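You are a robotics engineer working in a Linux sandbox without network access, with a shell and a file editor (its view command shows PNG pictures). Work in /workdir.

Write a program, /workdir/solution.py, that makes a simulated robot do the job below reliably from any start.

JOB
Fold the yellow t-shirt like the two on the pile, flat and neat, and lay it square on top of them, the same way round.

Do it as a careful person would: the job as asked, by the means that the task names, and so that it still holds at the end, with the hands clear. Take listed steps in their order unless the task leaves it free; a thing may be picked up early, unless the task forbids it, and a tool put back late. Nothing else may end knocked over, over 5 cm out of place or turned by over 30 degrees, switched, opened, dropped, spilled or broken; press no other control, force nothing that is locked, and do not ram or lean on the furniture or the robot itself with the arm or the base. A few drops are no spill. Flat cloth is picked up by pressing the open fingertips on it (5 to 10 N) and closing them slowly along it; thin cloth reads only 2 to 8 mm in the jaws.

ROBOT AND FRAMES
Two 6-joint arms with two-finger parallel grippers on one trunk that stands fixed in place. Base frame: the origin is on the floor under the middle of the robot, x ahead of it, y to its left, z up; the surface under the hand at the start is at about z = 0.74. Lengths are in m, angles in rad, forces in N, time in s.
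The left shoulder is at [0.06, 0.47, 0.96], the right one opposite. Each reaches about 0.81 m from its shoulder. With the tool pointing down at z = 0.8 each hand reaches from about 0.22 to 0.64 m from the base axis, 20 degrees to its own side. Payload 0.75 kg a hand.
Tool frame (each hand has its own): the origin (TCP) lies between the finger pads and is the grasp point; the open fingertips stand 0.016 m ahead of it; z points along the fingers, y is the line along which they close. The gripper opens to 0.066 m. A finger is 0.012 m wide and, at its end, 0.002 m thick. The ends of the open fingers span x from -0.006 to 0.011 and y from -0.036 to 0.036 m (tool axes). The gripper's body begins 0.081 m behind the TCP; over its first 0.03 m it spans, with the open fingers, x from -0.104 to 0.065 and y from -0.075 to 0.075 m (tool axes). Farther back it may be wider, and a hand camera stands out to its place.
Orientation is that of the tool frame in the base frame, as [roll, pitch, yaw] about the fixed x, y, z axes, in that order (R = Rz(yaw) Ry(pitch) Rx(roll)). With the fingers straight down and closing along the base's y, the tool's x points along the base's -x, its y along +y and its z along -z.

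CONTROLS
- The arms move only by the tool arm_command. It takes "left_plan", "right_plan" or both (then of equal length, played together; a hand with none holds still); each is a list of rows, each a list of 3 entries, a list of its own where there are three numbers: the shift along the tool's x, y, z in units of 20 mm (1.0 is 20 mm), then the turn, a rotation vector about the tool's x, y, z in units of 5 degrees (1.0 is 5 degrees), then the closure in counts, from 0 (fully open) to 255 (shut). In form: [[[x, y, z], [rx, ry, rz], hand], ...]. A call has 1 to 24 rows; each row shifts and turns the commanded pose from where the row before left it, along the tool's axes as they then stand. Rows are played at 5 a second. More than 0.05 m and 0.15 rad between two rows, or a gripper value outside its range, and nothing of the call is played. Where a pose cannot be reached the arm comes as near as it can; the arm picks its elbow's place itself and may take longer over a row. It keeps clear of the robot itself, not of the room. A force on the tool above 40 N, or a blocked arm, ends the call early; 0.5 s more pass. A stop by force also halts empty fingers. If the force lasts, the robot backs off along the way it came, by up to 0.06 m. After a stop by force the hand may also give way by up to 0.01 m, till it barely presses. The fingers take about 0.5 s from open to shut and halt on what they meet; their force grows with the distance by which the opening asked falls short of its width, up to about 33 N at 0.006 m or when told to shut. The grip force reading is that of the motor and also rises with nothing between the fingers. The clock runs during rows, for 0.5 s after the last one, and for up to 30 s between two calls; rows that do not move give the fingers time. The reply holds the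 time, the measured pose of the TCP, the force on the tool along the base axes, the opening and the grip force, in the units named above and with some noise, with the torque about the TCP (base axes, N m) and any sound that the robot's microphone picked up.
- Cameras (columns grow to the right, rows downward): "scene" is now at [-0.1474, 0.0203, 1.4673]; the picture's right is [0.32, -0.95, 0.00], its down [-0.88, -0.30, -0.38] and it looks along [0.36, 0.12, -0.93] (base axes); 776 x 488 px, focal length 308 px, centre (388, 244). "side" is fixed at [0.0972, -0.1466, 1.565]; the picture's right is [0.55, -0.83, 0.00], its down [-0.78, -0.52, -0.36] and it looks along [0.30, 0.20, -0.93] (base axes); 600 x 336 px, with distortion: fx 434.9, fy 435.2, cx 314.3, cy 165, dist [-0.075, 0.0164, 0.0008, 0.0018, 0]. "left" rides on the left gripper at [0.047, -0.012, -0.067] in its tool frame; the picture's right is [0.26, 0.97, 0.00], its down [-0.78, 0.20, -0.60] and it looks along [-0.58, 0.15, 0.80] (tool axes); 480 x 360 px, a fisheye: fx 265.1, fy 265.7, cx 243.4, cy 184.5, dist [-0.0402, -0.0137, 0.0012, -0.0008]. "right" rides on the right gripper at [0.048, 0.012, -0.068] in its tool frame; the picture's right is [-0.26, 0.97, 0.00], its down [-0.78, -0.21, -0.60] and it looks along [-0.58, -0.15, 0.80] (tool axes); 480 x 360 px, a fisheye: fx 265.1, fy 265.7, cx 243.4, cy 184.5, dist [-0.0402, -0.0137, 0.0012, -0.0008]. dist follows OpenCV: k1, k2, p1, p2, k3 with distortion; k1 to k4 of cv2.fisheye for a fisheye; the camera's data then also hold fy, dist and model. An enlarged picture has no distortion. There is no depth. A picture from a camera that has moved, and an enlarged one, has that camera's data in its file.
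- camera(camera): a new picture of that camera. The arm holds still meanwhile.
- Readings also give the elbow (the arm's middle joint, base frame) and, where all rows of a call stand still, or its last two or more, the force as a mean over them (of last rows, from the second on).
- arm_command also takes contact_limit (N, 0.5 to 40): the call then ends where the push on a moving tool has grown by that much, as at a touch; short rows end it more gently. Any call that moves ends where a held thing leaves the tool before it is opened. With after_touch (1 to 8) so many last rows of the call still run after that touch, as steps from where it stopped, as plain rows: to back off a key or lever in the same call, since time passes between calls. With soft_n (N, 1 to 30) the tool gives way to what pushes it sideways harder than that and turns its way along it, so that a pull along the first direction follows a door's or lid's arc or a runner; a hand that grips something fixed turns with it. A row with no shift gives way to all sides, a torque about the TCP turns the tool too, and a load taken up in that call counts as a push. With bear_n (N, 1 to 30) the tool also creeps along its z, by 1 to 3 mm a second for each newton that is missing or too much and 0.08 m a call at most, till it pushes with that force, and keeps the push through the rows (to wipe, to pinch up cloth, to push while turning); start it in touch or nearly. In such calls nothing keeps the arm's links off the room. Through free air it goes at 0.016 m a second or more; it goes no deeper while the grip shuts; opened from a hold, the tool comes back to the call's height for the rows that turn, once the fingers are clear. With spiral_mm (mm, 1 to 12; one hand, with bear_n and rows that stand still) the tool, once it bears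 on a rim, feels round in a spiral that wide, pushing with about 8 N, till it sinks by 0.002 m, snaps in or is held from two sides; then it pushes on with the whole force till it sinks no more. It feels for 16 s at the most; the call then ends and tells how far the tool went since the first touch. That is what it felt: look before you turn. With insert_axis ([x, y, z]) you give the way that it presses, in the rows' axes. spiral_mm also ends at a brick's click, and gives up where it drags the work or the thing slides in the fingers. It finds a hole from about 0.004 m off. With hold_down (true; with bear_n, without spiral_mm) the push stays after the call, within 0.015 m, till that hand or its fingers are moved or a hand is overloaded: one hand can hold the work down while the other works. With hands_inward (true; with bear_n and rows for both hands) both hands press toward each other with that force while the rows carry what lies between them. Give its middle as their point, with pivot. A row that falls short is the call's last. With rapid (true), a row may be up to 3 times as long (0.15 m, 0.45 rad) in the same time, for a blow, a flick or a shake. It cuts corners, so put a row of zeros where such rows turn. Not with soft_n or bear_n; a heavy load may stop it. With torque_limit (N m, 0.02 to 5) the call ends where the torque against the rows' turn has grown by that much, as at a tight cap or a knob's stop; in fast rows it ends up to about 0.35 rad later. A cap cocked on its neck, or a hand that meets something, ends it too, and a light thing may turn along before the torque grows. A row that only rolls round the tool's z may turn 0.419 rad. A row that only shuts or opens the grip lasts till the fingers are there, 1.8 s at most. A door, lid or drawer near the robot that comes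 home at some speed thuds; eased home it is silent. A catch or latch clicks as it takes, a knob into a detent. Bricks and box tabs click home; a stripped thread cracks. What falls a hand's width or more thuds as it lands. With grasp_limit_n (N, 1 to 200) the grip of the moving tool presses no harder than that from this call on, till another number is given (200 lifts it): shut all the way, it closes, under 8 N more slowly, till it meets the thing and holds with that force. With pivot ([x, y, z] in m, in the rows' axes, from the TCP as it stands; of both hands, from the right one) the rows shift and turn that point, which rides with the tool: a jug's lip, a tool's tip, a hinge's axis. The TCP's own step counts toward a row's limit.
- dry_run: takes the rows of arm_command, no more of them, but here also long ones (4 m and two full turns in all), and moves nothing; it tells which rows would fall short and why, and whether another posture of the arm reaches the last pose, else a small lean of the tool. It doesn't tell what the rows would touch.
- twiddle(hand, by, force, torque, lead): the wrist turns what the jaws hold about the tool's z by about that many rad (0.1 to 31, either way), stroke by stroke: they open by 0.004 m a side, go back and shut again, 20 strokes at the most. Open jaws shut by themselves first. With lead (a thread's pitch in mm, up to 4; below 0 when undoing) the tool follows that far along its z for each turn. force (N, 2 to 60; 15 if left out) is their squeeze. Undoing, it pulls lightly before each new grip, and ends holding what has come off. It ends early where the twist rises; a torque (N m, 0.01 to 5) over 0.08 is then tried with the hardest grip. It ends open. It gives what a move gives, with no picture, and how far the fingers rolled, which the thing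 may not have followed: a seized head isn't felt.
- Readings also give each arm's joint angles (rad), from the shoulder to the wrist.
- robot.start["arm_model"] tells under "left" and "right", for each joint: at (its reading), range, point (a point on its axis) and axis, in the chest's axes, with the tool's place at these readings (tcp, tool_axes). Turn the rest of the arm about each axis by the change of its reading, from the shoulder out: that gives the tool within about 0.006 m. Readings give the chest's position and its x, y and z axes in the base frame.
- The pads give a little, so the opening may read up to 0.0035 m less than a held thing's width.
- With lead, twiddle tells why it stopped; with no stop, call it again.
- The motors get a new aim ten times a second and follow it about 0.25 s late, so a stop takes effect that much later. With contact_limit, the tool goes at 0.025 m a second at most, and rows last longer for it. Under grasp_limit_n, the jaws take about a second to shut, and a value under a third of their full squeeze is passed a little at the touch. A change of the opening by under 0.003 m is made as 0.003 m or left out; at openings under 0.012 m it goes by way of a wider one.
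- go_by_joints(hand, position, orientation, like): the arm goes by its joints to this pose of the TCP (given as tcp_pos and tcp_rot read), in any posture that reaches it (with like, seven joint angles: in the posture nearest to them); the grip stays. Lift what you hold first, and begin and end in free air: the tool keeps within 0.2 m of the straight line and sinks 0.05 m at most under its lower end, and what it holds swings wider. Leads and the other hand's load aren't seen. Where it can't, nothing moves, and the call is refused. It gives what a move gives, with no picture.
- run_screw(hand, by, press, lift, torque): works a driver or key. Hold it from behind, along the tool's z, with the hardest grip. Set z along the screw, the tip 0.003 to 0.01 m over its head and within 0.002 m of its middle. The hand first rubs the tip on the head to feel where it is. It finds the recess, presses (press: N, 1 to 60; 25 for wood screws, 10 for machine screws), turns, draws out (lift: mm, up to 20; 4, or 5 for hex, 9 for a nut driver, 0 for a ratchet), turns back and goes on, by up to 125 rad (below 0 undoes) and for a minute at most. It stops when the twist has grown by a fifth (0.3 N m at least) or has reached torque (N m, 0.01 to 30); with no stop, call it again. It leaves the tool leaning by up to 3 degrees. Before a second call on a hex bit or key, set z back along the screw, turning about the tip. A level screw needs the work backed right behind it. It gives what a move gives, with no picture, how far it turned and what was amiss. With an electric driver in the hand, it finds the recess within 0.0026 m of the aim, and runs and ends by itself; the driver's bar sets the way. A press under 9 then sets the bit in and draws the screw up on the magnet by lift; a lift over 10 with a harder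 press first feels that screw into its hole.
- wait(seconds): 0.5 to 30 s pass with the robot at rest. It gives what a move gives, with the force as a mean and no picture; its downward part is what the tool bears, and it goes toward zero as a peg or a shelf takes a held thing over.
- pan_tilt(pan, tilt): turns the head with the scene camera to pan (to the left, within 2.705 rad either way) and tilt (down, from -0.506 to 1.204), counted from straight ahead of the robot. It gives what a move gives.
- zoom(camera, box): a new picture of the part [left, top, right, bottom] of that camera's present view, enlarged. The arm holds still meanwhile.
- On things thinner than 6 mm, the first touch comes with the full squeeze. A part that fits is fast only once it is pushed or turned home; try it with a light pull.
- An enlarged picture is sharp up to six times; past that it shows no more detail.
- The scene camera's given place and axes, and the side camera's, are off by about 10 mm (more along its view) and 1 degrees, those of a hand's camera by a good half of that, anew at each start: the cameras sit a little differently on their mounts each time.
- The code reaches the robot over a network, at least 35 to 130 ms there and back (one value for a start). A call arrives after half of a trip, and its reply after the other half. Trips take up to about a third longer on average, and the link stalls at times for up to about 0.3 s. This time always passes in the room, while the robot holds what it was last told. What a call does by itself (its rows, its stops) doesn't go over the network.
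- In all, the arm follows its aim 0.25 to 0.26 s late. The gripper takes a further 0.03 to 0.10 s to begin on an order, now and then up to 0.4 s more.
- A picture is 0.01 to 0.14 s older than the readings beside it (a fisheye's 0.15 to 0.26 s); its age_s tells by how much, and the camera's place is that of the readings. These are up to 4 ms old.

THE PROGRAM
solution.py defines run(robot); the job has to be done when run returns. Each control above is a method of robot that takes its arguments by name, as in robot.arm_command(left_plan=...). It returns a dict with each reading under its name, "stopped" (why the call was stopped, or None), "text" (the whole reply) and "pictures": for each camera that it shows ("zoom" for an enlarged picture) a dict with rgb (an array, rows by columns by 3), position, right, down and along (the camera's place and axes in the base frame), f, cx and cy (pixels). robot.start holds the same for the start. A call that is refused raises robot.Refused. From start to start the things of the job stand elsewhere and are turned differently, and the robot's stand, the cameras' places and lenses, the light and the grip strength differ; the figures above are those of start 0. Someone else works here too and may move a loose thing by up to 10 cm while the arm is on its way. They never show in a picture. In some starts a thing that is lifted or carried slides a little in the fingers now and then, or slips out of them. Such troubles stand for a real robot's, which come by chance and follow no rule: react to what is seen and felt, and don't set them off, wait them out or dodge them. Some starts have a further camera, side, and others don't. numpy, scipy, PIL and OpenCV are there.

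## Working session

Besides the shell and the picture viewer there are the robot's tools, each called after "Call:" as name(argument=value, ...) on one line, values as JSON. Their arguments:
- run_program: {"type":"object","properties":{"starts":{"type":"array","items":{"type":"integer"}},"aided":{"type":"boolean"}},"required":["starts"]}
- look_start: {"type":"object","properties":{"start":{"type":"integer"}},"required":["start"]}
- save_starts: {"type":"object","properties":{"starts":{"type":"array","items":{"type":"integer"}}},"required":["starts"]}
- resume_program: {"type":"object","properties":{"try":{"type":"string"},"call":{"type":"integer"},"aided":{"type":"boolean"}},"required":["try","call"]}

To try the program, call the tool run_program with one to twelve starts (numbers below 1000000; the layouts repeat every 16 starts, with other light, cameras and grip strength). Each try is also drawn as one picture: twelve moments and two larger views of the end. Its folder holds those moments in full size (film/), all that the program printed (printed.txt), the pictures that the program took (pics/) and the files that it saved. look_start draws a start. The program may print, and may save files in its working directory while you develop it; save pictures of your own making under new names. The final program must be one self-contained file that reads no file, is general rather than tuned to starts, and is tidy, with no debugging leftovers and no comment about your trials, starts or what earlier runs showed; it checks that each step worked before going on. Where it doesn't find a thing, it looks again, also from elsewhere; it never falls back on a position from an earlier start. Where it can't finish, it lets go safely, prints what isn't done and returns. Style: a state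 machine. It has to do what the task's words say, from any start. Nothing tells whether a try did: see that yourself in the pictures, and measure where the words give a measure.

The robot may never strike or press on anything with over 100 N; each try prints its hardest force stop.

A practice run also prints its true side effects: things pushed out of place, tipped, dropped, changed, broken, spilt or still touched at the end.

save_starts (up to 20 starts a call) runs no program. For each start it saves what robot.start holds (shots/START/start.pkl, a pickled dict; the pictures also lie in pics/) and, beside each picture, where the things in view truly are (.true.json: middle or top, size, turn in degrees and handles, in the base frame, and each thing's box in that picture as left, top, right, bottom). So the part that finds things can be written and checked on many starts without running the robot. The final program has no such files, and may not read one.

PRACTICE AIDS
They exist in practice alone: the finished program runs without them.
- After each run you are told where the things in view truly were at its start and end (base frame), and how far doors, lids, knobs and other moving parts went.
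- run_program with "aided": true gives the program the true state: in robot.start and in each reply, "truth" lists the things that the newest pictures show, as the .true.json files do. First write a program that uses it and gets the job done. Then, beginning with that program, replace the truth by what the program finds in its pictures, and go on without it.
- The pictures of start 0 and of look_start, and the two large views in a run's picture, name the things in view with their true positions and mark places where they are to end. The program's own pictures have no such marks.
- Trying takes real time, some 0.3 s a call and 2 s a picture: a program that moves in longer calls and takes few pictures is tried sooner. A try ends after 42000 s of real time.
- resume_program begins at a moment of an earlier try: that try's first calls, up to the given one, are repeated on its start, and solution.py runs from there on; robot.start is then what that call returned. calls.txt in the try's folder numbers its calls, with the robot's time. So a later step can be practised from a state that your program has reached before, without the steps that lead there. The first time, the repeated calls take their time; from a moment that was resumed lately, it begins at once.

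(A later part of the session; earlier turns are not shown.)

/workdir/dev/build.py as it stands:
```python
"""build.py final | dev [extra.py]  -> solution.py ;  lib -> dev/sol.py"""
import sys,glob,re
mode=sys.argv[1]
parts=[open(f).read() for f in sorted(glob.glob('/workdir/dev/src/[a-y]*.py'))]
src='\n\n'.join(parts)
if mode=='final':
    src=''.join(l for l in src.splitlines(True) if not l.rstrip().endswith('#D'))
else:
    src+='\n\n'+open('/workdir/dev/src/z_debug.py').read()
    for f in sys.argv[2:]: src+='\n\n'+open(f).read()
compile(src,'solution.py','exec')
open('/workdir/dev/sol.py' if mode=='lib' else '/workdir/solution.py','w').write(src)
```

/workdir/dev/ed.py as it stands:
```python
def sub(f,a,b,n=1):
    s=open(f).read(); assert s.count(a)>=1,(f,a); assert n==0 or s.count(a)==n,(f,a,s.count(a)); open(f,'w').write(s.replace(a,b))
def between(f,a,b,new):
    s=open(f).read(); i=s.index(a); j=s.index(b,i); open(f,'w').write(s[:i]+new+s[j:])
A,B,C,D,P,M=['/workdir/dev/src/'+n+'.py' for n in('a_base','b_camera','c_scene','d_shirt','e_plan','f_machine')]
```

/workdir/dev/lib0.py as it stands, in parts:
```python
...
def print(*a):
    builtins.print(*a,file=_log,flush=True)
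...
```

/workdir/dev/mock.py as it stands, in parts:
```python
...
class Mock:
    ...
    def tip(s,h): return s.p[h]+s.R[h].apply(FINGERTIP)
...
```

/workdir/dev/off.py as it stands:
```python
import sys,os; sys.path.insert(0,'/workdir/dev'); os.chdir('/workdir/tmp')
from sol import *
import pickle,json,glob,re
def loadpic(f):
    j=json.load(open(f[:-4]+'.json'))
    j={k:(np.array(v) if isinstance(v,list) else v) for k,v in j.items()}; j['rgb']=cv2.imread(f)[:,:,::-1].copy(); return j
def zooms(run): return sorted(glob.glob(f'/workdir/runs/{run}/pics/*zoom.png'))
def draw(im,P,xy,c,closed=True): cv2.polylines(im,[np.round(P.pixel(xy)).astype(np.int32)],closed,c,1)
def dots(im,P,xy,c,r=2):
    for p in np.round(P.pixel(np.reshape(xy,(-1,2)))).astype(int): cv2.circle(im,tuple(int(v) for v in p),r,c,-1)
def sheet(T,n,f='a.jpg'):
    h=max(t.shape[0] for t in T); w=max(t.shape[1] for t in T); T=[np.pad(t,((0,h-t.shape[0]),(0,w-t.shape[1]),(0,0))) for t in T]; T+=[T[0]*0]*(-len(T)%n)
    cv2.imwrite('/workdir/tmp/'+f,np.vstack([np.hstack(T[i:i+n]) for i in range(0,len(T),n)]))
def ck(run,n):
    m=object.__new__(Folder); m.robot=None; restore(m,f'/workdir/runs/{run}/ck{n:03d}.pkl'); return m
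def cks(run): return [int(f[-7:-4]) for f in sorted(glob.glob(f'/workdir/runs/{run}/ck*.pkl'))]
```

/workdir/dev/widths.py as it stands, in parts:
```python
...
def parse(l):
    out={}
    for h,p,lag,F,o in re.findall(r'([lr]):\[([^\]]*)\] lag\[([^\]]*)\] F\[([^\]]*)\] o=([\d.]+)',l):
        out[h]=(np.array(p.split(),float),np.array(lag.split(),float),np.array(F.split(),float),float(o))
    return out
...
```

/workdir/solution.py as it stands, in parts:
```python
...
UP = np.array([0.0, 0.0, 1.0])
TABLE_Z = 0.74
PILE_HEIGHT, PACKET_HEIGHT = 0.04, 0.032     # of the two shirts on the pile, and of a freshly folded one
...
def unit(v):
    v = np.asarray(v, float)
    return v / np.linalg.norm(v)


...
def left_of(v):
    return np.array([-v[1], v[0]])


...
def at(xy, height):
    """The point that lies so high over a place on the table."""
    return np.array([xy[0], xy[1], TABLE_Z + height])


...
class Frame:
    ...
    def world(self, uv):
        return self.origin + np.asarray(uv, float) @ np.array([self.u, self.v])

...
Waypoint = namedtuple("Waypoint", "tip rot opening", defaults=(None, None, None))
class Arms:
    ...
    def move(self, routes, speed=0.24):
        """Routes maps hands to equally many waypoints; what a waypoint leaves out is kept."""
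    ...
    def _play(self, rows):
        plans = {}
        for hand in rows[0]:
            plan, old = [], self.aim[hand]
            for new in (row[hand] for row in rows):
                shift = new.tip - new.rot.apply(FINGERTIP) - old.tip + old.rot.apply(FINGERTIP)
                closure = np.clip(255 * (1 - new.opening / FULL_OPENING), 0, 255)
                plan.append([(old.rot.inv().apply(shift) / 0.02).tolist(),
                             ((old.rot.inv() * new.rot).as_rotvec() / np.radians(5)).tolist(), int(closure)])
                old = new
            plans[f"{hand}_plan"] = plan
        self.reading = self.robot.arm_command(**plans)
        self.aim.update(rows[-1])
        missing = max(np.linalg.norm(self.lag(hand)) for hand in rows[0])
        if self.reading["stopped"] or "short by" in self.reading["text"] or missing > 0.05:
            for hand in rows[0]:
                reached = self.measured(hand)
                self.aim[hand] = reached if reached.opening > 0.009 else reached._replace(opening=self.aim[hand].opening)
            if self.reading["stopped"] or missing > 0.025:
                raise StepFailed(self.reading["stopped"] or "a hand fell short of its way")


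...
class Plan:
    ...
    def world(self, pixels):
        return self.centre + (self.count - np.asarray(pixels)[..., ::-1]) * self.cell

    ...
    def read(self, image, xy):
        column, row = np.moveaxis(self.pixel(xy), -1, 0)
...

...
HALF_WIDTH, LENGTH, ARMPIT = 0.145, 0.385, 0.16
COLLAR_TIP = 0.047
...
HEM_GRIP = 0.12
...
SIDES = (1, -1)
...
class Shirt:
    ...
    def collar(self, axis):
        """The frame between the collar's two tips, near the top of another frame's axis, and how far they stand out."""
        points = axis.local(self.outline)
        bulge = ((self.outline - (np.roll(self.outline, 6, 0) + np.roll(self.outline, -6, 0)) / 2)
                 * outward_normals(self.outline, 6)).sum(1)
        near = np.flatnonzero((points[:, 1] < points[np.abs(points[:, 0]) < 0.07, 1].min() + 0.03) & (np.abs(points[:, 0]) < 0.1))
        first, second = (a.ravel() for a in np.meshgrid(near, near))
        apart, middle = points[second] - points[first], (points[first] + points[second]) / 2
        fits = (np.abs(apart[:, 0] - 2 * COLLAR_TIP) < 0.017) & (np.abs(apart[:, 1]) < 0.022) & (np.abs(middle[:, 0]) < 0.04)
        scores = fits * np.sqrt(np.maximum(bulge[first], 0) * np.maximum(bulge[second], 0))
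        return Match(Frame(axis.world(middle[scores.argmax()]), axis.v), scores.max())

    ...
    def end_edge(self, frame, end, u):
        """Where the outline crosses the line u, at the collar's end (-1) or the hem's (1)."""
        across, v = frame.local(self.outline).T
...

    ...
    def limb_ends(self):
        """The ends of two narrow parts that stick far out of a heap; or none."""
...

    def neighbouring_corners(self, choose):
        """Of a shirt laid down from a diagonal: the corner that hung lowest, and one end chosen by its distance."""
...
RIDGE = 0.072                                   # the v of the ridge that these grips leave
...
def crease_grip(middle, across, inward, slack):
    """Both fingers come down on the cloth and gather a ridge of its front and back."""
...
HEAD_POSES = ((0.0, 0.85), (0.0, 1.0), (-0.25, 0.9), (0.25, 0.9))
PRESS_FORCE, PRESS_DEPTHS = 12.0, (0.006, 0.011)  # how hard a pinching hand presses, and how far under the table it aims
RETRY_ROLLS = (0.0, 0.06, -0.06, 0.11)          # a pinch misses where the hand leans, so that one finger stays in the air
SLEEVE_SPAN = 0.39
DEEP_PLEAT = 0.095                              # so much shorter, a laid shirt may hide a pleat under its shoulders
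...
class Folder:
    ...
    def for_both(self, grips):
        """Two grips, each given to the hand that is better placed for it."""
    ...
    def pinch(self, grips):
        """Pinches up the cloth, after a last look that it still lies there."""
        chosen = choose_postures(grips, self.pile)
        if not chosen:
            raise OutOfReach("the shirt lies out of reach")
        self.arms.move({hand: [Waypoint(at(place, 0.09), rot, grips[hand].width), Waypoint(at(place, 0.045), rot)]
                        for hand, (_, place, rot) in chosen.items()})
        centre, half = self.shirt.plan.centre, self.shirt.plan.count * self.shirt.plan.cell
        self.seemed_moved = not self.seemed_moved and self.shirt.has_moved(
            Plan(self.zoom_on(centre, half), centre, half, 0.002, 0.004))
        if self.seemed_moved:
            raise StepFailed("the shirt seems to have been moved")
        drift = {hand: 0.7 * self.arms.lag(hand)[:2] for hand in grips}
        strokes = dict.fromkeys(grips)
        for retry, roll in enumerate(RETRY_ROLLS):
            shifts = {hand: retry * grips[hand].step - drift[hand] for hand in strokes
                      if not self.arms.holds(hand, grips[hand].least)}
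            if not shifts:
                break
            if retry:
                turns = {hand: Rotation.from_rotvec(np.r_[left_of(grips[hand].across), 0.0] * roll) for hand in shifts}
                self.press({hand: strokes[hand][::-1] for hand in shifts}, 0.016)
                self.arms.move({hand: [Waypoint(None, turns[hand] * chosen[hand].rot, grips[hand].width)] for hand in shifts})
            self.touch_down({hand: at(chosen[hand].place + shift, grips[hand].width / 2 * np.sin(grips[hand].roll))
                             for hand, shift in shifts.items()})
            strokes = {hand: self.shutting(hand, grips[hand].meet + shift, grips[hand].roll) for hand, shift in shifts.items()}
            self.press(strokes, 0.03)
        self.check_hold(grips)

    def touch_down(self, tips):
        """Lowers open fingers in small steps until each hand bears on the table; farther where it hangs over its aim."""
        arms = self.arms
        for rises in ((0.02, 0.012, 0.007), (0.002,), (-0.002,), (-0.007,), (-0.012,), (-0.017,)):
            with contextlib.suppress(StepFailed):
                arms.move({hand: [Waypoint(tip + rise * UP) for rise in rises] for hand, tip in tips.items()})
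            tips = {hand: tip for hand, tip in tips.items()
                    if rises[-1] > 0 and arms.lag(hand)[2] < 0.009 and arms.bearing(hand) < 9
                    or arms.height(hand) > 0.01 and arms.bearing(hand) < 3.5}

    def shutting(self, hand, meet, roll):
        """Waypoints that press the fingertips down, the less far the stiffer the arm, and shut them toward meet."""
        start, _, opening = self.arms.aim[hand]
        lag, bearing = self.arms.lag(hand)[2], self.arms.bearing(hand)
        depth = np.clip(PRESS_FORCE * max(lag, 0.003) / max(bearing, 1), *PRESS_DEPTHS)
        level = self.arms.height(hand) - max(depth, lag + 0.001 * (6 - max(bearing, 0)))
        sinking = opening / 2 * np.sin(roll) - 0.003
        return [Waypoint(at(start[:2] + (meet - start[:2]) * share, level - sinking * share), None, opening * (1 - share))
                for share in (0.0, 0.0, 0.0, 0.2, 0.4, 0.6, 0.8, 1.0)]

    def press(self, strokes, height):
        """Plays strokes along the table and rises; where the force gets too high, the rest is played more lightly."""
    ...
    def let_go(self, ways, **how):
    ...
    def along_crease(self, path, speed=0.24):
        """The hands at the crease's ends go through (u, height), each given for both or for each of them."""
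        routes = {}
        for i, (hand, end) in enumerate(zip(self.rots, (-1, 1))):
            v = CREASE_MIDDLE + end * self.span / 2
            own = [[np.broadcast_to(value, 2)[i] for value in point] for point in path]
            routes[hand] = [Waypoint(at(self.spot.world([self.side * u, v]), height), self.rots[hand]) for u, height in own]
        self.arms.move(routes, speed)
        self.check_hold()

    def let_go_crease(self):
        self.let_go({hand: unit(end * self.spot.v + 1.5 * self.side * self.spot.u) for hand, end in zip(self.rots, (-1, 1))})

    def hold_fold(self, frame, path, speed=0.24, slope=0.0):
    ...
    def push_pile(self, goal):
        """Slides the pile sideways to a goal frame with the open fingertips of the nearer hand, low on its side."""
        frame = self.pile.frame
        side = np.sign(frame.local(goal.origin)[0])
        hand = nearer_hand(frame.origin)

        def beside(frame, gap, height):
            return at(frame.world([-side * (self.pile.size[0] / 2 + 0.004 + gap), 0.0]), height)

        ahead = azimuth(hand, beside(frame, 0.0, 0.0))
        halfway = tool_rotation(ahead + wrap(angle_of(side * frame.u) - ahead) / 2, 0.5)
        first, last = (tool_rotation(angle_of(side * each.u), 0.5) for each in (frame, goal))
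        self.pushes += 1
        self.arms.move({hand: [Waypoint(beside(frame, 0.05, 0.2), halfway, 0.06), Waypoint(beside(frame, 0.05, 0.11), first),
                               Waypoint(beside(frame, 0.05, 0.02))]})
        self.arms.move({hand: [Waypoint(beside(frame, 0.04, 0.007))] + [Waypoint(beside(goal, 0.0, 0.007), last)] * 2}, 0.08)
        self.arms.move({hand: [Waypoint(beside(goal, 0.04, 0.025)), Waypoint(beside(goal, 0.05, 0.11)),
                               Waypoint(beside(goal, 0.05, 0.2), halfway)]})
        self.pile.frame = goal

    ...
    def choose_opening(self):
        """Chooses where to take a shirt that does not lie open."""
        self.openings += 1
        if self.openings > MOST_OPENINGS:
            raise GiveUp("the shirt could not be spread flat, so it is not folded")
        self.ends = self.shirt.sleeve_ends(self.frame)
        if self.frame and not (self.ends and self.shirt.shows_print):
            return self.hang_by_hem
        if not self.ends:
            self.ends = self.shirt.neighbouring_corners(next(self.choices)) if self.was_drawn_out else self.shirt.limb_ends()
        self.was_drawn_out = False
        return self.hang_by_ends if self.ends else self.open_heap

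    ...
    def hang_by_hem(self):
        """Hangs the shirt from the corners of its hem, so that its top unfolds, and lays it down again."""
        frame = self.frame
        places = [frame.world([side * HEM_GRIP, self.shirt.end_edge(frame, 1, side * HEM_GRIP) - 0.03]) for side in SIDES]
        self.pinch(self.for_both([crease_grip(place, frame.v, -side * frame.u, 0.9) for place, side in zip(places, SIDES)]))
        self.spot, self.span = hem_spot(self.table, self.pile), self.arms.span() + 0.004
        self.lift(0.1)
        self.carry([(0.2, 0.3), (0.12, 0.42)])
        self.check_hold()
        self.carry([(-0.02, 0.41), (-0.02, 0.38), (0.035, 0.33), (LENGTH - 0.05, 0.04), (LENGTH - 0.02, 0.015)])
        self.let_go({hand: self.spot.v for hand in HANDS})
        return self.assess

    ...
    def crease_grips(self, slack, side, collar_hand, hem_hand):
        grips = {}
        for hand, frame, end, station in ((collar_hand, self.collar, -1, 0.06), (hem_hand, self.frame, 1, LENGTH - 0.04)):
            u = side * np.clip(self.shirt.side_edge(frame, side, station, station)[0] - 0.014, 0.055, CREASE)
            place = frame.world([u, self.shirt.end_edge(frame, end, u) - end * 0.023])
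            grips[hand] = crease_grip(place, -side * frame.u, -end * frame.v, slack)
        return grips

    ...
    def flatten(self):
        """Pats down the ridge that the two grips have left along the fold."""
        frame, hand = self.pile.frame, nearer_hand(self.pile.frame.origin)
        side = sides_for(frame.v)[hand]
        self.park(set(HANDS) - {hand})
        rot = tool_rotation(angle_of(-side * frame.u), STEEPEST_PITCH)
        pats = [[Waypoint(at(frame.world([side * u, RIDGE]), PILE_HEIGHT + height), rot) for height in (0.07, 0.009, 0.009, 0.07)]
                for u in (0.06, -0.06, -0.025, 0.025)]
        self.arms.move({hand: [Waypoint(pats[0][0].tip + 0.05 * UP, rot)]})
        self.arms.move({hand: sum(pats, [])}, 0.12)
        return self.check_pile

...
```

```bash
cd /workdir/dev; cat > /tmp/e2.py <<'E'
from ed import *
sub(A,'''                self.aim[hand] = reached if reached.opening > 0.009 else reached._replace(opening=self.aim[hand].opening)
''','''                opening = reached.opening if reached.opening > 0.009 else self.aim[hand].opening
                self.aim[hand] = reached._replace(opening=opening)
''')
sub(D,'''        near = np.flatnonzero((points[:, 1] < points[np.abs(points[:, 0]) < 0.07, 1].min() + 0.03) & (np.abs(points[:, 0]) < 0.1))
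''','''        aside, down = np.abs(points[:, 0]), points[:, 1]
        near = np.flatnonzero((down < down[aside < 0.07].min() + 0.03) & (aside < 0.1))
''')
sub(D,'''        fits = (np.abs(apart[:, 0] - 2 * COLLAR_TIP) < 0.017) & (np.abs(apart[:, 1]) < 0.022) & (np.abs(middle[:, 0]) < 0.04)
''','''        fits = (np.abs(apart - [2 * COLLAR_TIP, 0.0]) < [0.017, 0.022]).all(1) & (np.abs(middle[:, 0]) < 0.04)
''')
sub(M,'''PRESS_FORCE, PRESS_DEPTHS = 12.0, (0.006, 0.011)  # how hard a pinching hand presses, and how far under the table it aims
RETRY_ROLLS = (0.0, 0.06, -0.06, 0.11)          # a pinch misses where the hand leans, so that one finger stays in the air
''','''PRESS_FORCE = 12.0                              # how hard a pinching hand presses
PRESS_DEPTHS = (0.006, 0.011)                   # and how far under the table it may aim for that
RETRY_ROLLS = (0.0, 0.06, -0.06, 0.11)          # a pinch misses where the hand leans and one finger stays in the air
''')
sub(M,'''                turns = {hand: Rotation.from_rotvec(np.r_[left_of(grips[hand].across), 0.0] * roll) for hand in shifts}
                self.press({hand: strokes[hand][::-1] for hand in shifts}, 0.016)
                self.arms.move({hand: [Waypoint(None, turns[hand] * chosen[hand].rot, grips[hand].width)] for hand in shifts})
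''','''                rots = {hand: Rotation.from_rotvec(np.r_[left_of(grips[hand].across), 0.0] * roll) * chosen[hand].rot
                        for hand in shifts}
                self.press({hand: strokes[hand][::-1] for hand in shifts}, 0.016)
                self.arms.move({hand: [Waypoint(None, rot, grips[hand].width)] for hand, rot in rots.items()})
''')
sub(M,'''            strokes = {hand: self.shutting(hand, grips[hand].meet + shift, grips[hand].roll) for hand, shift in shifts.items()}
''','''            strokes = {hand: self.shutting(hand, grips[hand].meet + shift, grips[hand].roll)
                       for hand, shift in shifts.items()}
''')
sub(M,'"""Lowers open fingers in small steps until each hand bears on the table; farther where it hangs over its aim."""','"""Lowers open fingers in small steps until each hand bears on the table."""')
sub(M,'''        return [Waypoint(at(start[:2] + (meet - start[:2]) * share, level - sinking * share), None, opening * (1 - share))
''','''        return [Waypoint(at(meet * share + start[:2] * (1 - share), level - sinking * share),
                         opening=opening * (1 - share))
''')
sub(M,'''            routes[hand] = [Waypoint(at(self.spot.world([self.side * u, v]), height), self.rots[hand]) for u, height in own]
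''','''            routes[hand] = [Waypoint(at(self.spot.world([self.side * u, v]), height), self.rots[hand])
                            for u, height in own]
''')
sub(M,'''        self.let_go({hand: unit(end * self.spot.v + 1.5 * self.side * self.spot.u) for hand, end in zip(self.rots, (-1, 1))})
''','''        outward = 1.5 * self.side * self.spot.u
        self.let_go({hand: unit(outward + end * self.spot.v) for hand, end in zip(self.rots, (-1, 1))})
''')
sub(M,'''        self.arms.move({hand: [Waypoint(beside(frame, 0.05, 0.2), halfway, 0.06), Waypoint(beside(frame, 0.05, 0.11), first),
                               Waypoint(beside(frame, 0.05, 0.02))]})
        self.arms.move({hand: [Waypoint(beside(frame, 0.04, 0.007))] + [Waypoint(beside(goal, 0.0, 0.007), last)] * 2}, 0.08)
''','''        self.arms.move({hand: [Waypoint(beside(frame, 0.05, 0.2), halfway, 0.06),
                               Waypoint(beside(frame, 0.05, 0.11), first), Waypoint(beside(frame, 0.05, 0.02))]})
        pushed = Waypoint(beside(goal, 0.0, 0.007), last)
        self.arms.move({hand: [Waypoint(beside(frame, 0.04, 0.007)), pushed, pushed]}, 0.08)
''')
sub(M,'''        if not self.ends:
            self.ends = self.shirt.neighbouring_corners(next(self.choices)) if self.was_drawn_out else self.shirt.limb_ends()
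''','''        if not self.ends and self.was_drawn_out:
            self.ends = self.shirt.neighbouring_corners(next(self.choices))
        elif not self.ends:
            self.ends = self.shirt.limb_ends()
''')
sub(M,'''        frame = self.frame
        places = [frame.world([side * HEM_GRIP, self.shirt.end_edge(frame, 1, side * HEM_GRIP) - 0.03]) for side in SIDES]
        self.pinch(self.for_both([crease_grip(place, frame.v, -side * frame.u, 0.9) for place, side in zip(places, SIDES)]))
''','''        frame, grips = self.frame, []
        for side in SIDES:
            place = frame.world([side * HEM_GRIP, self.shirt.end_edge(frame, 1, side * HEM_GRIP) - 0.03])
            grips.append(crease_grip(place, frame.v, -side * frame.u, 0.9))
        self.pinch(self.for_both(grips))
''')
sub(M,'''        grips = {}
        for hand, frame, end, station in ((collar_hand, self.collar, -1, 0.06), (hem_hand, self.frame, 1, LENGTH - 0.04)):
''','''        grips = {}
        for hand, frame, end, station in ((collar_hand, self.collar, -1, 0.06),
                                          (hem_hand, self.frame, 1, LENGTH - 0.04)):
''')
sub(M,'''        pats = [[Waypoint(at(frame.world([side * u, RIDGE]), PILE_HEIGHT + height), rot) for height in (0.07, 0.009, 0.009, 0.07)]
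                for u in (0.06, -0.06, -0.025, 0.025)]
        self.arms.move({hand: [Waypoint(pats[0][0].tip + 0.05 * UP, rot)]})
        self.arms.move({hand: sum(pats, [])}, 0.12)
''','''        pats = [Waypoint(at(frame.world([side * u, RIDGE]), PILE_HEIGHT + height), rot)
                for u in (0.06, -0.06, -0.025, 0.025) for height in (0.07, 0.009, 0.009, 0.07)]
        self.arms.move({hand: [Waypoint(pats[0].tip + 0.05 * UP, rot)]})
        self.arms.move({hand: pats}, 0.12)
''')
sub(M,'''            with contextlib.suppress(StepFailed):
                self.arms.move({hand: [Waypoint(None, None, 0.032), Waypoint(tip), Waypoint(at(tip, max(tip[2] - TABLE_Z, 0.15)))]})
''','''            raised = at(tip, max(tip[2] - TABLE_Z, 0.15))
            with contextlib.suppress(StepFailed):
                self.arms.move({hand: [Waypoint(opening=0.032), Waypoint(tip), Waypoint(raised)]})
''')
E
PYTHONPATH=. python3 /tmp/e2.py; python3 build.py final; awk 'length>120{print FNR": "$0}' ../solution.py; python3 -m pyflakes ../solution.py 2>&1 | head; cat mock.py | head -80; cat x_var.py x_run.py x_par.py
```

```text
python3.13: No module named pyflakes
"""kinematic mock: checks row limits, reach and python errors; the shirt is a polygon set by state"""
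import sys; sys.path.insert(0,'/workdir/dev')
from off import *
import sol
HALF=np.array([(.025,.004),(.046,0),(.056,.011),(.14,.048),(.215,.1),(.18,.165),(.145,.165),(.145,.385)]); FOLD=np.array([(.025,.009),(.046,0),(.056,.013),(.07,.03),(.075,.385)])
CORN=np.vstack([HALF[:-1],[(.085,.385)]]); MIRROR=int(os.environ.get('MIRROR',0))
def shape(a,b): return np.vstack([a,b[::-1]*[-1,1]])
UPS=np.array([(.025,.009),(.046,0),(.056,.013),(.13,.035),(.215,.04),(.19,.11),(.145,.11),(.145,.31)])
CAM=dict(position=np.array([-.119,0,1.493]),right=np.array([0,-1.,0]),down=np.array([-.7513,0,-.66]),along=np.array([.66,0,-.7513]),f=308.,cx=388.,cy=244.)
class Mock:
    class Refused(Exception): pass
    def __init__(s,n):
        s.table,s.pile,s.poly=pickle.load(open('layouts.pkl','rb'))[n]; s.h=.004; s.print=None; s.t=0
        s.p={h:np.array([.33,y,1.02]) for h,y in zip(HANDS,(.11,-.15))}; s.R={h:tool_rotation(0) for h in HANDS}; s.o={h:.066 for h in HANDS}; s.start=s.reply(); s.worst=1; s.gap=1; s.hit={}
    def reply(s,**k):
        r=dict(stopped=None,text='',time_s=round(s.t,1),**k)
        for h in HANDS: r.update({h+'_joint angles':[0]*7,h+'_tcp_pos':s.p[h].copy(),h+'_tcp_rot':s.R[h].as_euler('xyz'),h+'_opening':max(s.o[h],.003),h+'_ft_force':[0,0,0],h+'_ft_torque':[0,0,0]})
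        return r
    def pan_tilt(s,**k): return s.reply()
    def go_by_joints(s,**k): return s.reply()
    def wait(s,seconds): return s.reply()
    def arm_command(s,**k):
        plans={h:k[h+'_plan'] for h in HANDS if h+'_plan' in k}; n=len(list(plans.values())[0]); assert n<=24 and all(len(p)==n for p in plans.values()); s.t+=.2*n+.6; m=3 if k.get('rapid') else 1
        for i in range(n):
            for h,p in plans.items():
                d,w,g=p[i]; assert np.linalg.norm(d)*.02<=.05*m and np.linalg.norm(w)*np.radians(5)<=.15*m and 0<=g<=255,(d,w,g)
                s.p[h]=s.p[h]+s.R[h].apply(d)*.02; s.R[h]=s.R[h]*Rotation.from_rotvec(np.array(w)*np.radians(5)); s.o[h]=.066*(1-g/255)
                s.worst=min(s.worst,reach_margin(h,s.tip(h),s.R[h]))
                H=hand_points(s.tip(h),s.R[h]); box=Box(s.pile,[1,0]).corners()
                for name,d in(('deck',np.minimum(DECK_X-H[:,0],DECK_Z-H[:,2]).max()),('table',(TABLE_Z-H[:,2]).max()),('pile',np.minimum(depth_in(box,H),TABLE_Z+.045-H[:,2]).max())):
                    if d>0: s.hit[name,s.state,h]=round(max(s.hit.get((name,s.state,h),0),d),3)
            s.gap=min(s.gap,hands_gap(*[(s.tip(h),s.R[h]) for h in HANDS]))
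        return s.reply()
    def tip(s,h): return s.p[h]+s.R[h].apply(FINGERTIP)
    def render(s,c):
        c=dict(c,rgb=np.full((488,776,3),(70,50,45),np.uint8)); v=View(c)
        def fill(P,col): cv2.fillPoly(c['rgb'],[np.round(v.pixel(P)*16).astype(np.int32)],col,cv2.LINE_AA,4)
        fill([at(p,0) for p in s.table],(200,155,110)); fill([at(p,.03) for p in s.pile],(90,125,175)); B=Box(s.pile,[-1,0]).frame; fill([at(B.world([.04*np.cos(a),-.085+.04*np.sin(a)]),.03) for a in np.linspace(0,np.pi,9)],(70,100,150)); fill([at(p,s.h) for p in s.poly],(215,180,55))
        if s.print is not None: fill([at(s.print+.02*heading(a),s.h) for a in range(6)],(50,60,130))
        for h in HANDS:
            if s.o[h]<.001 and s.state=='survey': fill(s.tip(h)+s.R[h].apply([[0,0,0],[0,.04,-.07],[0,-.04,-.07]]),(40,40,40))
        return c
    def camera(s,camera): return s.reply(pictures={'scene':s.render(CAM)})
    def zoom(s,camera,box):
        k=min(776/(box[2]-box[0]),488/(box[3]-box[1])); return s.reply(pictures={'zoom':s.render(dict(CAM,f=308*k,cx=388+(388-(box[0]+box[2])/2)*k,cy=244+(244-(box[1]+box[3])/2)*k))})
def play(n):
    r=Mock(n); r.state=None; seq=[]
    def ck(m,state):
        prev,new=r.state,state.__name__; r.state=m.state_name=new; seq.append(new); log('STATE',new,r.t)
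        if new=='recover': raise KeyboardInterrupt
        if new=='tuck_sides': m.span=.35
        if prev=='lay_open':
            f=Frame(m.spot.world([0,.06]),-m.spot.v); H=HALF.copy(); H[-1,1]=.27
            r.poly=f.world(shape(H,H)); r.print=None if MIRROR else f.world([0,.08])
        if prev=='hang_by_hem': r.poly=m.spot.world(shape(HALF,HALF)); r.print=m.spot.world([0,.08])
        if prev=='stretch_crease': r.f=m.spot; r.poly=r.f.world(shape(FOLD,FOLD)); r.print=r.f.world([0,.08])
        if new=='fetch_pile': r.home=r.pile; r.pile=r.pile+fetching_shift(m.table,m.pile); print('  shift',fetching_shift(m.table,m.pile))
        if prev=='lay_on_pile': B=Box(r.pile,[-1,0]).frame; r.poly=B.world([(-.08,.1),(.08,.1),(.105,-.1),(-.105,-.1)]); r.h=.05; r.print=r.pile.mean(0)
    push=Folder.push_pile
    def pushing(m,goal):
        push(m,goal)
        if r.state=='return_pile': r.pile=r.poly=r.home; r.print=r.pile.mean(0)
    Folder.push_pile=pushing
    sol.checkpoint=ck; c=Counted(r)
    try: Folder(c).run()
    except KeyboardInterrupt: pass
    Folder.push_pile=push
    print(n,f't={r.t:.0f} reach {r.worst:.4f} gap {r.gap:.3f}',' '.join(x[:6] for x in seq[5:]),r.hit, np.round(getattr(r,'f',Frame([0,0],[1,0])).origin,2),np.round(getattr(r,'f',Frame([0,0],[1,0])).v,2))
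if __name__=='__main__':
    sol.keep=lambda *a,**k:None
    for a in sys.argv[1:]:
        if '=' in a: k,v=a.split('='); setattr(sol,k,eval(v) if v[0] in 'TF0123456789.' else v)
        else: open('log.txt','a').write(f'=== {a}\n'); play(int(a))
LIMIT=150
VARIANTS={}
_checkpoint=checkpoint
def checkpoint(m,state):
    _checkpoint(m,state)
    t=m.arms.reading['time_s']
    if t>LIMIT and state.__name__ in ('open_heap','hang_by_ends','hang_by_hem','hang_by_crease') or t>LIMIT+70: raise KeyboardInterrupt
def run(robot):
    globals().update(VARIANTS.get(start_no(),{}))
    try: Folder(Counted(robot)).run()
    except BaseException:
        import traceback; log(traceback.format_exc()[-900:])
```

```bash
cd /workdir/dev; python3 build.py lib x_par.py; python3 mock.py 0 5 7 2>&1 | tail -8; python3 build.py final; python3 - <<'E'
import ast,sys,builtins
src=open('/workdir/solution.py').read(); t=ast.parse(src)
names={n.id for n in ast.walk(t) if isinstance(n,ast.Name) and isinstance(n.ctx,ast.Load)}
defs={n.id for n in ast.walk(t) if isinstance(n,ast.Name) and isinstance(n.ctx,ast.Store)}|{n.name for n in ast.walk(t) if isinstance(n,(ast.FunctionDef,ast.ClassDef))}|{a.arg for n in ast.walk(t) if isinstance(n,ast.arguments) for a in n.args+([n.kwarg] if n.kwarg else [])}|{(a.asname or a.name) for n in ast.walk(t) if isinstance(n,(ast.Import,ast.ImportFrom)) for a in n.names}|{n.name for n in ast.walk(t) if isinstance(n,ast.ExceptHandler)}
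print('undefined',names-defs-set(dir(builtins)))
attrs={n.attr for n in ast.walk(t) if isinstance(n,ast.Attribute) and isinstance(n.ctx,ast.Load)}
print('unused',defs-names-attrs)
print('unused attrs',{n.attr for n in ast.walk(t) if isinstance(n,ast.Attribute) and isinstance(n.ctx,ast.Store)}-attrs)
E
cp -r src src_075
```

```text
Not done: the shirt could not be spread flat, so it is not folded.
0 t=151 reach 0.0912 gap 0.110 assess choose open_h draw_o assess choose open_h draw_o assess choose open_h draw_o assess choose open_h draw_o assess choose open_h draw_o assess choose open_h draw_o assess choose open_h draw_o assess choose open_h draw_o assess choose open_h draw_o assess choose finish {} [0. 0.] [1. 0.]
  shift [0.001 0.055]
Not done: the folded shirt does not lie square on the pile.
5 t=150 reach 0.0000 gap -0.001 lay_op assess hang_b stretc tuck_s check_ fetch_ check_ take_s lay_on flatte check_ finish return finish {('pile', 'return_pile', 'right'): np.float64(0.012)} [0.65 0.06] [-1.  0.]
  shift [0.021 0.269]
Not done: the folded shirt does not lie square on the pile.
7 t=158 reach 0.0000 gap -0.001 lay_op assess hang_b stretc tuck_s check_ fetch_ check_ take_s lay_on flatte check_ finish return finish {('pile', 'return_pile', 'right'): np.float64(0.01)} [0.66 0.07] [-1.  0.]
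undefined set()
unused {None, '__init__', '_'}
unused attrs set()
```

Call:
run_program(starts=[200,201,202,203,204,205,206,207,208,209,210,211])

```text
start 200: the program ran to its end; ended at 111 s after 74 calls; force stops 0; side effects: none; picture: runs/075_start200/film.png
truly, at the start (base frame, m): yellow t-shirt middle [0.36, 0.118, 0.763], its own corners (two of the hem, then the upper outer ends) [[0.277, 0.079, 0.742], [0.359, 0.038, 0.755], [0.434, 0.045, 0.752], [0.302, 0.209, 0.741]], the middle of its top edge [0.472, 0.11, 0.755], 24% lying open; folded blue t-shirt middle [0.418, -0.145, 0.77], turned -108.0 degrees; folded red t-shirt middle [0.422, -0.142, 0.75], turned -111.0 degrees
truly, at the end (base frame, m): yellow t-shirt middle [0.418, -0.141, 0.796], its own corners (two of the hem, then the upper outer ends) [[0.497, -0.144, 0.785], [0.452, -0.227, 0.789], [0.475, -0.128, 0.805], [0.447, -0.177, 0.791]], the middle of its top edge [0.515, -0.172, 0.779], 28% lying open
The shirt lies folded on the pile.

start 201: the program ran to its end; ended at 108 s after 72 calls; force stops 0; side effects: none; picture: runs/075_start201/film.png
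truly, at the start (base frame, m): yellow t-shirt middle [0.379, -0.071, 0.763], its own corners (two of the hem, then the upper outer ends) [[0.293, -0.102, 0.742], [0.37, -0.151, 0.755], [0.445, -0.151, 0.752], [0.331, 0.025, 0.741]], the middle of its top edge [0.489, -0.091, 0.755], 24% lying open; folded blue t-shirt middle [0.375, -0.293, 0.77], turned -79.0 degrees; folded red t-shirt middle [0.379, -0.283, 0.75], turned -81.0 degrees
truly, at the end (base frame, m): yellow t-shirt middle [0.365, -0.292, 0.795], its own corners (two of the hem, then the upper outer ends) [[0.421, -0.208, 0.785], [0.429, -0.318, 0.785], [0.407, -0.254, 0.801], [0.397, -0.299, 0.799]], the middle of its top edge [0.469, -0.271, 0.782], 30% lying open; folded blue t-shirt middle [0.375, -0.293, 0.77], turned -79.0 degrees; folded red t-shirt middle [0.379, -0.283, 0.75], turned -81.0 degrees
The shirt lies folded on the pile.

start 202: the program ran to its end; ended at 14 s after 13 calls; force stops 0; side effects: none; picture: runs/075_start202/film.png
truly, at the start (base frame, m): yellow t-shirt middle [0.506, -0.108, 0.763], its own corners (two of the hem, then the upper outer ends) [[0.456, -0.032, 0.742], [0.426, -0.118, 0.755], [0.444, -0.191, 0.751], [0.589, -0.039, 0.741]], the middle of its top edge [0.513, -0.22, 0.755], 24% lying open; folded blue t-shirt middle [0.356, -0.332, 0.77], turned -130.0 degrees; folded red t-shirt middle [0.365, -0.331, 0.75], turned -133.0 degrees
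truly, at the end (base frame, m): yellow t-shirt middle [0.506, -0.108, 0.763], its own corners (two of the hem, then the upper outer ends) [[0.456, -0.032, 0.742], [0.426, -0.118, 0.755], [0.444, -0.191, 0.751], [0.589, -0.039, 0.741]], the middle of its top edge [0.513, -0.22, 0.755], 24% lying open; folded blue t-shirt middle [0.356, -0.332, 0.77], turned -130.0 degrees; folded red t-shirt middle [0.365, -0.331, 0.75], turned -133.0 degrees
Not done: the pile cannot be slid to where both hands reach it, so the shirt is not on it.

start 203: the program ran to its end; ended at 131 s after 88 calls; force stops 0; side effects: none; picture: runs/075_start203/film.png
truly, at the start (base frame, m): yellow t-shirt middle [0.419, 0.001, 0.763], its own corners (two of the hem, then the upper outer ends) [[0.33, 0.018, 0.742], [0.371, -0.063, 0.755], [0.435, -0.102, 0.752], [0.428, 0.108, 0.741]], the middle of its top edge [0.504, -0.073, 0.755], 24% lying open; folded blue t-shirt middle [0.34, -0.284, 0.77], turned -104.0 degrees; folded red t-shirt middle [0.344, -0.281, 0.75], turned -106.0 degrees
truly, at the end (base frame, m): yellow t-shirt middle [0.327, -0.28, 0.794], its own corners (two of the hem, then the upper outer ends) [[0.403, -0.255, 0.783], [0.369, -0.325, 0.8], [0.389, -0.252, 0.797], [0.378, -0.31, 0.789]], the middle of its top edge [0.429, -0.317, 0.782], 30% lying open; folded blue t-shirt middle [0.345, -0.282, 0.77], turned -104.0 degrees; folded red t-shirt middle [0.348, -0.285, 0.75], turned -105.0 degrees
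The shirt lies folded on the pile.

start 204: the program ran to its end; ended at 151 s after 97 calls; force stops 0; side effects: none; picture: runs/075_start204/film.png
truly, at the start (base frame, m): yellow t-shirt middle [0.398, 0.009, 0.763], its own corners (two of the hem, then the upper outer ends) [[0.308, 0.024, 0.742], [0.352, -0.057, 0.755], [0.418, -0.093, 0.752], [0.403, 0.117, 0.741]], the middle of its top edge [0.486, -0.062, 0.755], 24% lying open; folded blue t-shirt middle [0.447, -0.284, 0.77], turned -83.0 degrees; folded red t-shirt middle [0.452, -0.275, 0.75], turned -85.0 degrees
truly, at the end (base frame, m): yellow t-shirt middle [0.453, -0.302, 0.796], its own corners (two of the hem, then the upper outer ends) [[0.5, -0.268, 0.792], [0.528, -0.307, 0.79], [0.515, -0.282, 0.798], [0.515, -0.33, 0.796]], the middle of its top edge [0.552, -0.296, 0.788], 28% lying open; folded blue t-shirt middle [0.459, -0.3, 0.77], turned -80.0 degrees; folded red t-shirt middle [0.465, -0.296, 0.75], turned -81.0 degrees
The shirt lies folded on the pile.

start 205: the program ran to its end; ended at 103 s after 71 calls; force stops 1, the hardest at 48 N; side effects: none; picture: runs/075_start205/film.png
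truly, at the start (base frame, m): yellow t-shirt middle [0.327, 0.021, 0.763], its own corners (two of the hem, then the upper outer ends) [[0.236, 0.013, 0.742], [0.298, -0.055, 0.755], [0.37, -0.074, 0.752], [0.305, 0.126, 0.741]], the middle of its top edge [0.429, -0.027, 0.755], 24% lying open; folded blue t-shirt middle [0.348, -0.272, 0.77], turned -72.0 degrees; folded red t-shirt middle [0.351, -0.261, 0.75], turned -75.0 degrees
truly, at the end (base frame, m): yellow t-shirt middle [0.345, -0.267, 0.793], its own corners (two of the hem, then the upper outer ends) [[0.392, -0.218, 0.786], [0.407, -0.3, 0.8], [0.411, -0.249, 0.791], [0.393, -0.255, 0.786]], the middle of its top edge [0.436, -0.214, 0.779], 32% lying open; folded blue t-shirt middle [0.348, -0.272, 0.77], turned -72.0 degrees; folded red t-shirt middle [0.351, -0.261, 0.75], turned -75.0 degrees
Not done: the folded shirt does not lie square on the pile.

start 206: the program ran to its end; ended at 119 s after 84 calls; force stops 1, the hardest at 40 N; side effects: none; picture: runs/075_start206/film.png
truly, at the start (base frame, m): yellow t-shirt middle [0.432, -0.044, 0.763], its own corners (two of the hem, then the upper outer ends) [[0.341, -0.05, 0.742], [0.401, -0.119, 0.755], [0.471, -0.138, 0.753], [0.413, 0.062, 0.741]], the middle of its top edge [0.532, -0.095, 0.755], 23% lying open; folded blue t-shirt middle [0.449, -0.237, 0.77], turned -83.0 degrees; folded red t-shirt middle [0.454, -0.228, 0.75], turned -85.0 degrees
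truly, at the end (base frame, m): yellow t-shirt middle [0.442, -0.234, 0.796], its own corners (two of the hem, then the upper outer ends) [[0.519, -0.2, 0.788], [0.508, -0.29, 0.786], [0.486, -0.182, 0.808], [0.478, -0.265, 0.796]], the middle of its top edge [0.543, -0.225, 0.782], 27% lying open; folded blue t-shirt middle [0.449, -0.237, 0.77], turned -83.0 degrees; folded red t-shirt middle [0.454, -0.228, 0.75], turned -85.0 degrees
The shirt lies folded on the pile.

start 207: the program ran to its end; ended at 104 s after 71 calls; force stops 0; side effects: none; picture: runs/075_start207/film.png
truly, at the start (base frame, m): yellow t-shirt middle [0.399, 0.098, 0.763], its own corners (two of the hem, then the upper outer ends) [[0.309, 0.112, 0.742], [0.353, 0.031, 0.755], [0.419, -0.005, 0.752], [0.404, 0.205, 0.741]], the middle of its top edge [0.487, 0.027, 0.755], 24% lying open; folded blue t-shirt middle [0.439, -0.136, 0.77], turned -84.0 degrees; folded red t-shirt middle [0.444, -0.128, 0.75], turned -86.0 degrees
truly, at the end (base frame, m): yellow t-shirt middle [0.422, -0.149, 0.795], its own corners (two of the hem, then the upper outer ends) [[0.495, -0.101, 0.785], [0.49, -0.183, 0.799], [0.465, -0.099, 0.796], [0.462, -0.16, 0.795]], the middle of its top edge [0.523, -0.125, 0.78], 27% lying open
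The shirt lies folded on the pile.

start 208: the program ran to its end; ended at 124 s after 88 calls; force stops 0; side effects: none; picture: runs/075_start208/film.png
truly, at the start (base frame, m): yellow t-shirt middle [0.369, -0.062, 0.763], its own corners (two of the hem, then the upper outer ends) [[0.282, -0.093, 0.742], [0.359, -0.142, 0.755], [0.434, -0.143, 0.752], [0.322, 0.035, 0.741]], the middle of its top edge [0.479, -0.083, 0.755], 24% lying open; folded blue t-shirt middle [0.355, -0.246, 0.77], turned -97.0 degrees; folded red t-shirt middle [0.36, -0.241, 0.75], turned -100.0 degrees
truly, at the end (base frame, m): yellow t-shirt middle [0.345, -0.249, 0.796], its own corners (two of the hem, then the upper outer ends) [[0.391, -0.222, 0.8], [0.402, -0.296, 0.785], [0.412, -0.264, 0.794], [0.388, -0.262, 0.787]], the middle of its top edge [0.448, -0.264, 0.785], 29% lying open; folded blue t-shirt middle [0.355, -0.246, 0.77], turned -97.0 degrees; folded red t-shirt middle [0.36, -0.241, 0.75], turned -100.0 degrees
The shirt lies folded on the pile.

start 209: the program ran to its end; ended at 132 s after 87 calls; force stops 1, the hardest at 42 N; side effects: none; picture: runs/075_start209/film.png
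truly, at the start (base frame, m): yellow t-shirt middle [0.421, -0.038, 0.763], its own corners (two of the hem, then the upper outer ends) [[0.33, -0.032, 0.742], [0.38, -0.108, 0.755], [0.449, -0.139, 0.752], [0.416, 0.069, 0.741]], the middle of its top edge [0.514, -0.101, 0.755], 23% lying open; folded blue t-shirt middle [0.505, -0.319, 0.77], turned -74.0 degrees; folded red t-shirt middle [0.509, -0.309, 0.75], turned -77.0 degrees
truly, at the end (base frame, m): yellow t-shirt middle [0.481, -0.318, 0.796], its own corners (two of the hem, then the upper outer ends) [[0.537, -0.265, 0.791], [0.554, -0.316, 0.796], [0.528, -0.306, 0.8], [0.546, -0.323, 0.806]], the middle of its top edge [0.567, -0.282, 0.782], 27% lying open; folded blue t-shirt middle [0.507, -0.321, 0.77], turned -77.0 degrees; folded red t-shirt middle [0.51, -0.315, 0.75], turned -77.0 degrees
The shirt lies folded on the pile.

start 210: the program ran to its end; ended at 110 s after 71 calls; force stops 0; side effects: none; picture: runs/075_start210/film.png
truly, at the start (base frame, m): yellow t-shirt middle [0.468, 0.116, 0.763], its own corners (two of the hem, then the upper outer ends) [[0.377, 0.11, 0.742], [0.437, 0.041, 0.755], [0.509, 0.02, 0.752], [0.449, 0.222, 0.741]], the middle of its top edge [0.568, 0.065, 0.755], 24% lying open; folded blue t-shirt middle [0.538, -0.18, 0.77], turned -74.0 degrees; folded red t-shirt middle [0.541, -0.17, 0.75], turned -77.0 degrees
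truly, at the end (base frame, m): yellow t-shirt middle [0.525, -0.173, 0.798], its own corners (two of the hem, then the upper outer ends) [[0.58, -0.121, 0.785], [0.588, -0.19, 0.788], [0.579, -0.122, 0.798], [0.531, -0.165, 0.799]], the middle of its top edge [0.624, -0.147, 0.782], 28% lying open
The shirt lies folded on the pile.

start 211: the program ran to its end; ended at 120 s after 83 calls; force stops 0; side effects: none; picture: runs/075_start211/film.png
truly, at the start (base frame, m): yellow t-shirt middle [0.335, 0.007, 0.763], its own corners (two of the hem, then the upper outer ends) [[0.244, 0.0, 0.742], [0.305, -0.068, 0.755], [0.377, -0.089, 0.752], [0.315, 0.112, 0.741]], the middle of its top edge [0.436, -0.042, 0.755], 24% lying open; folded blue t-shirt middle [0.345, -0.295, 0.77], turned -80.0 degrees; folded red t-shirt middle [0.349, -0.286, 0.75], turned -83.0 degrees
truly, at the end (base frame, m): yellow t-shirt middle [0.33, -0.291, 0.796], its own corners (two of the hem, then the upper outer ends) [[0.387, -0.24, 0.796], [0.388, -0.302, 0.798], [0.37, -0.238, 0.811], [0.368, -0.313, 0.804]], the middle of its top edge [0.433, -0.272, 0.782], 29% lying open; folded blue t-shirt middle [0.345, -0.295, 0.77], turned -80.0 degrees; folded red t-shirt middle [0.349, -0.286, 0.75], turned -83.0 degrees
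The shirt lies folded on the pile.
```

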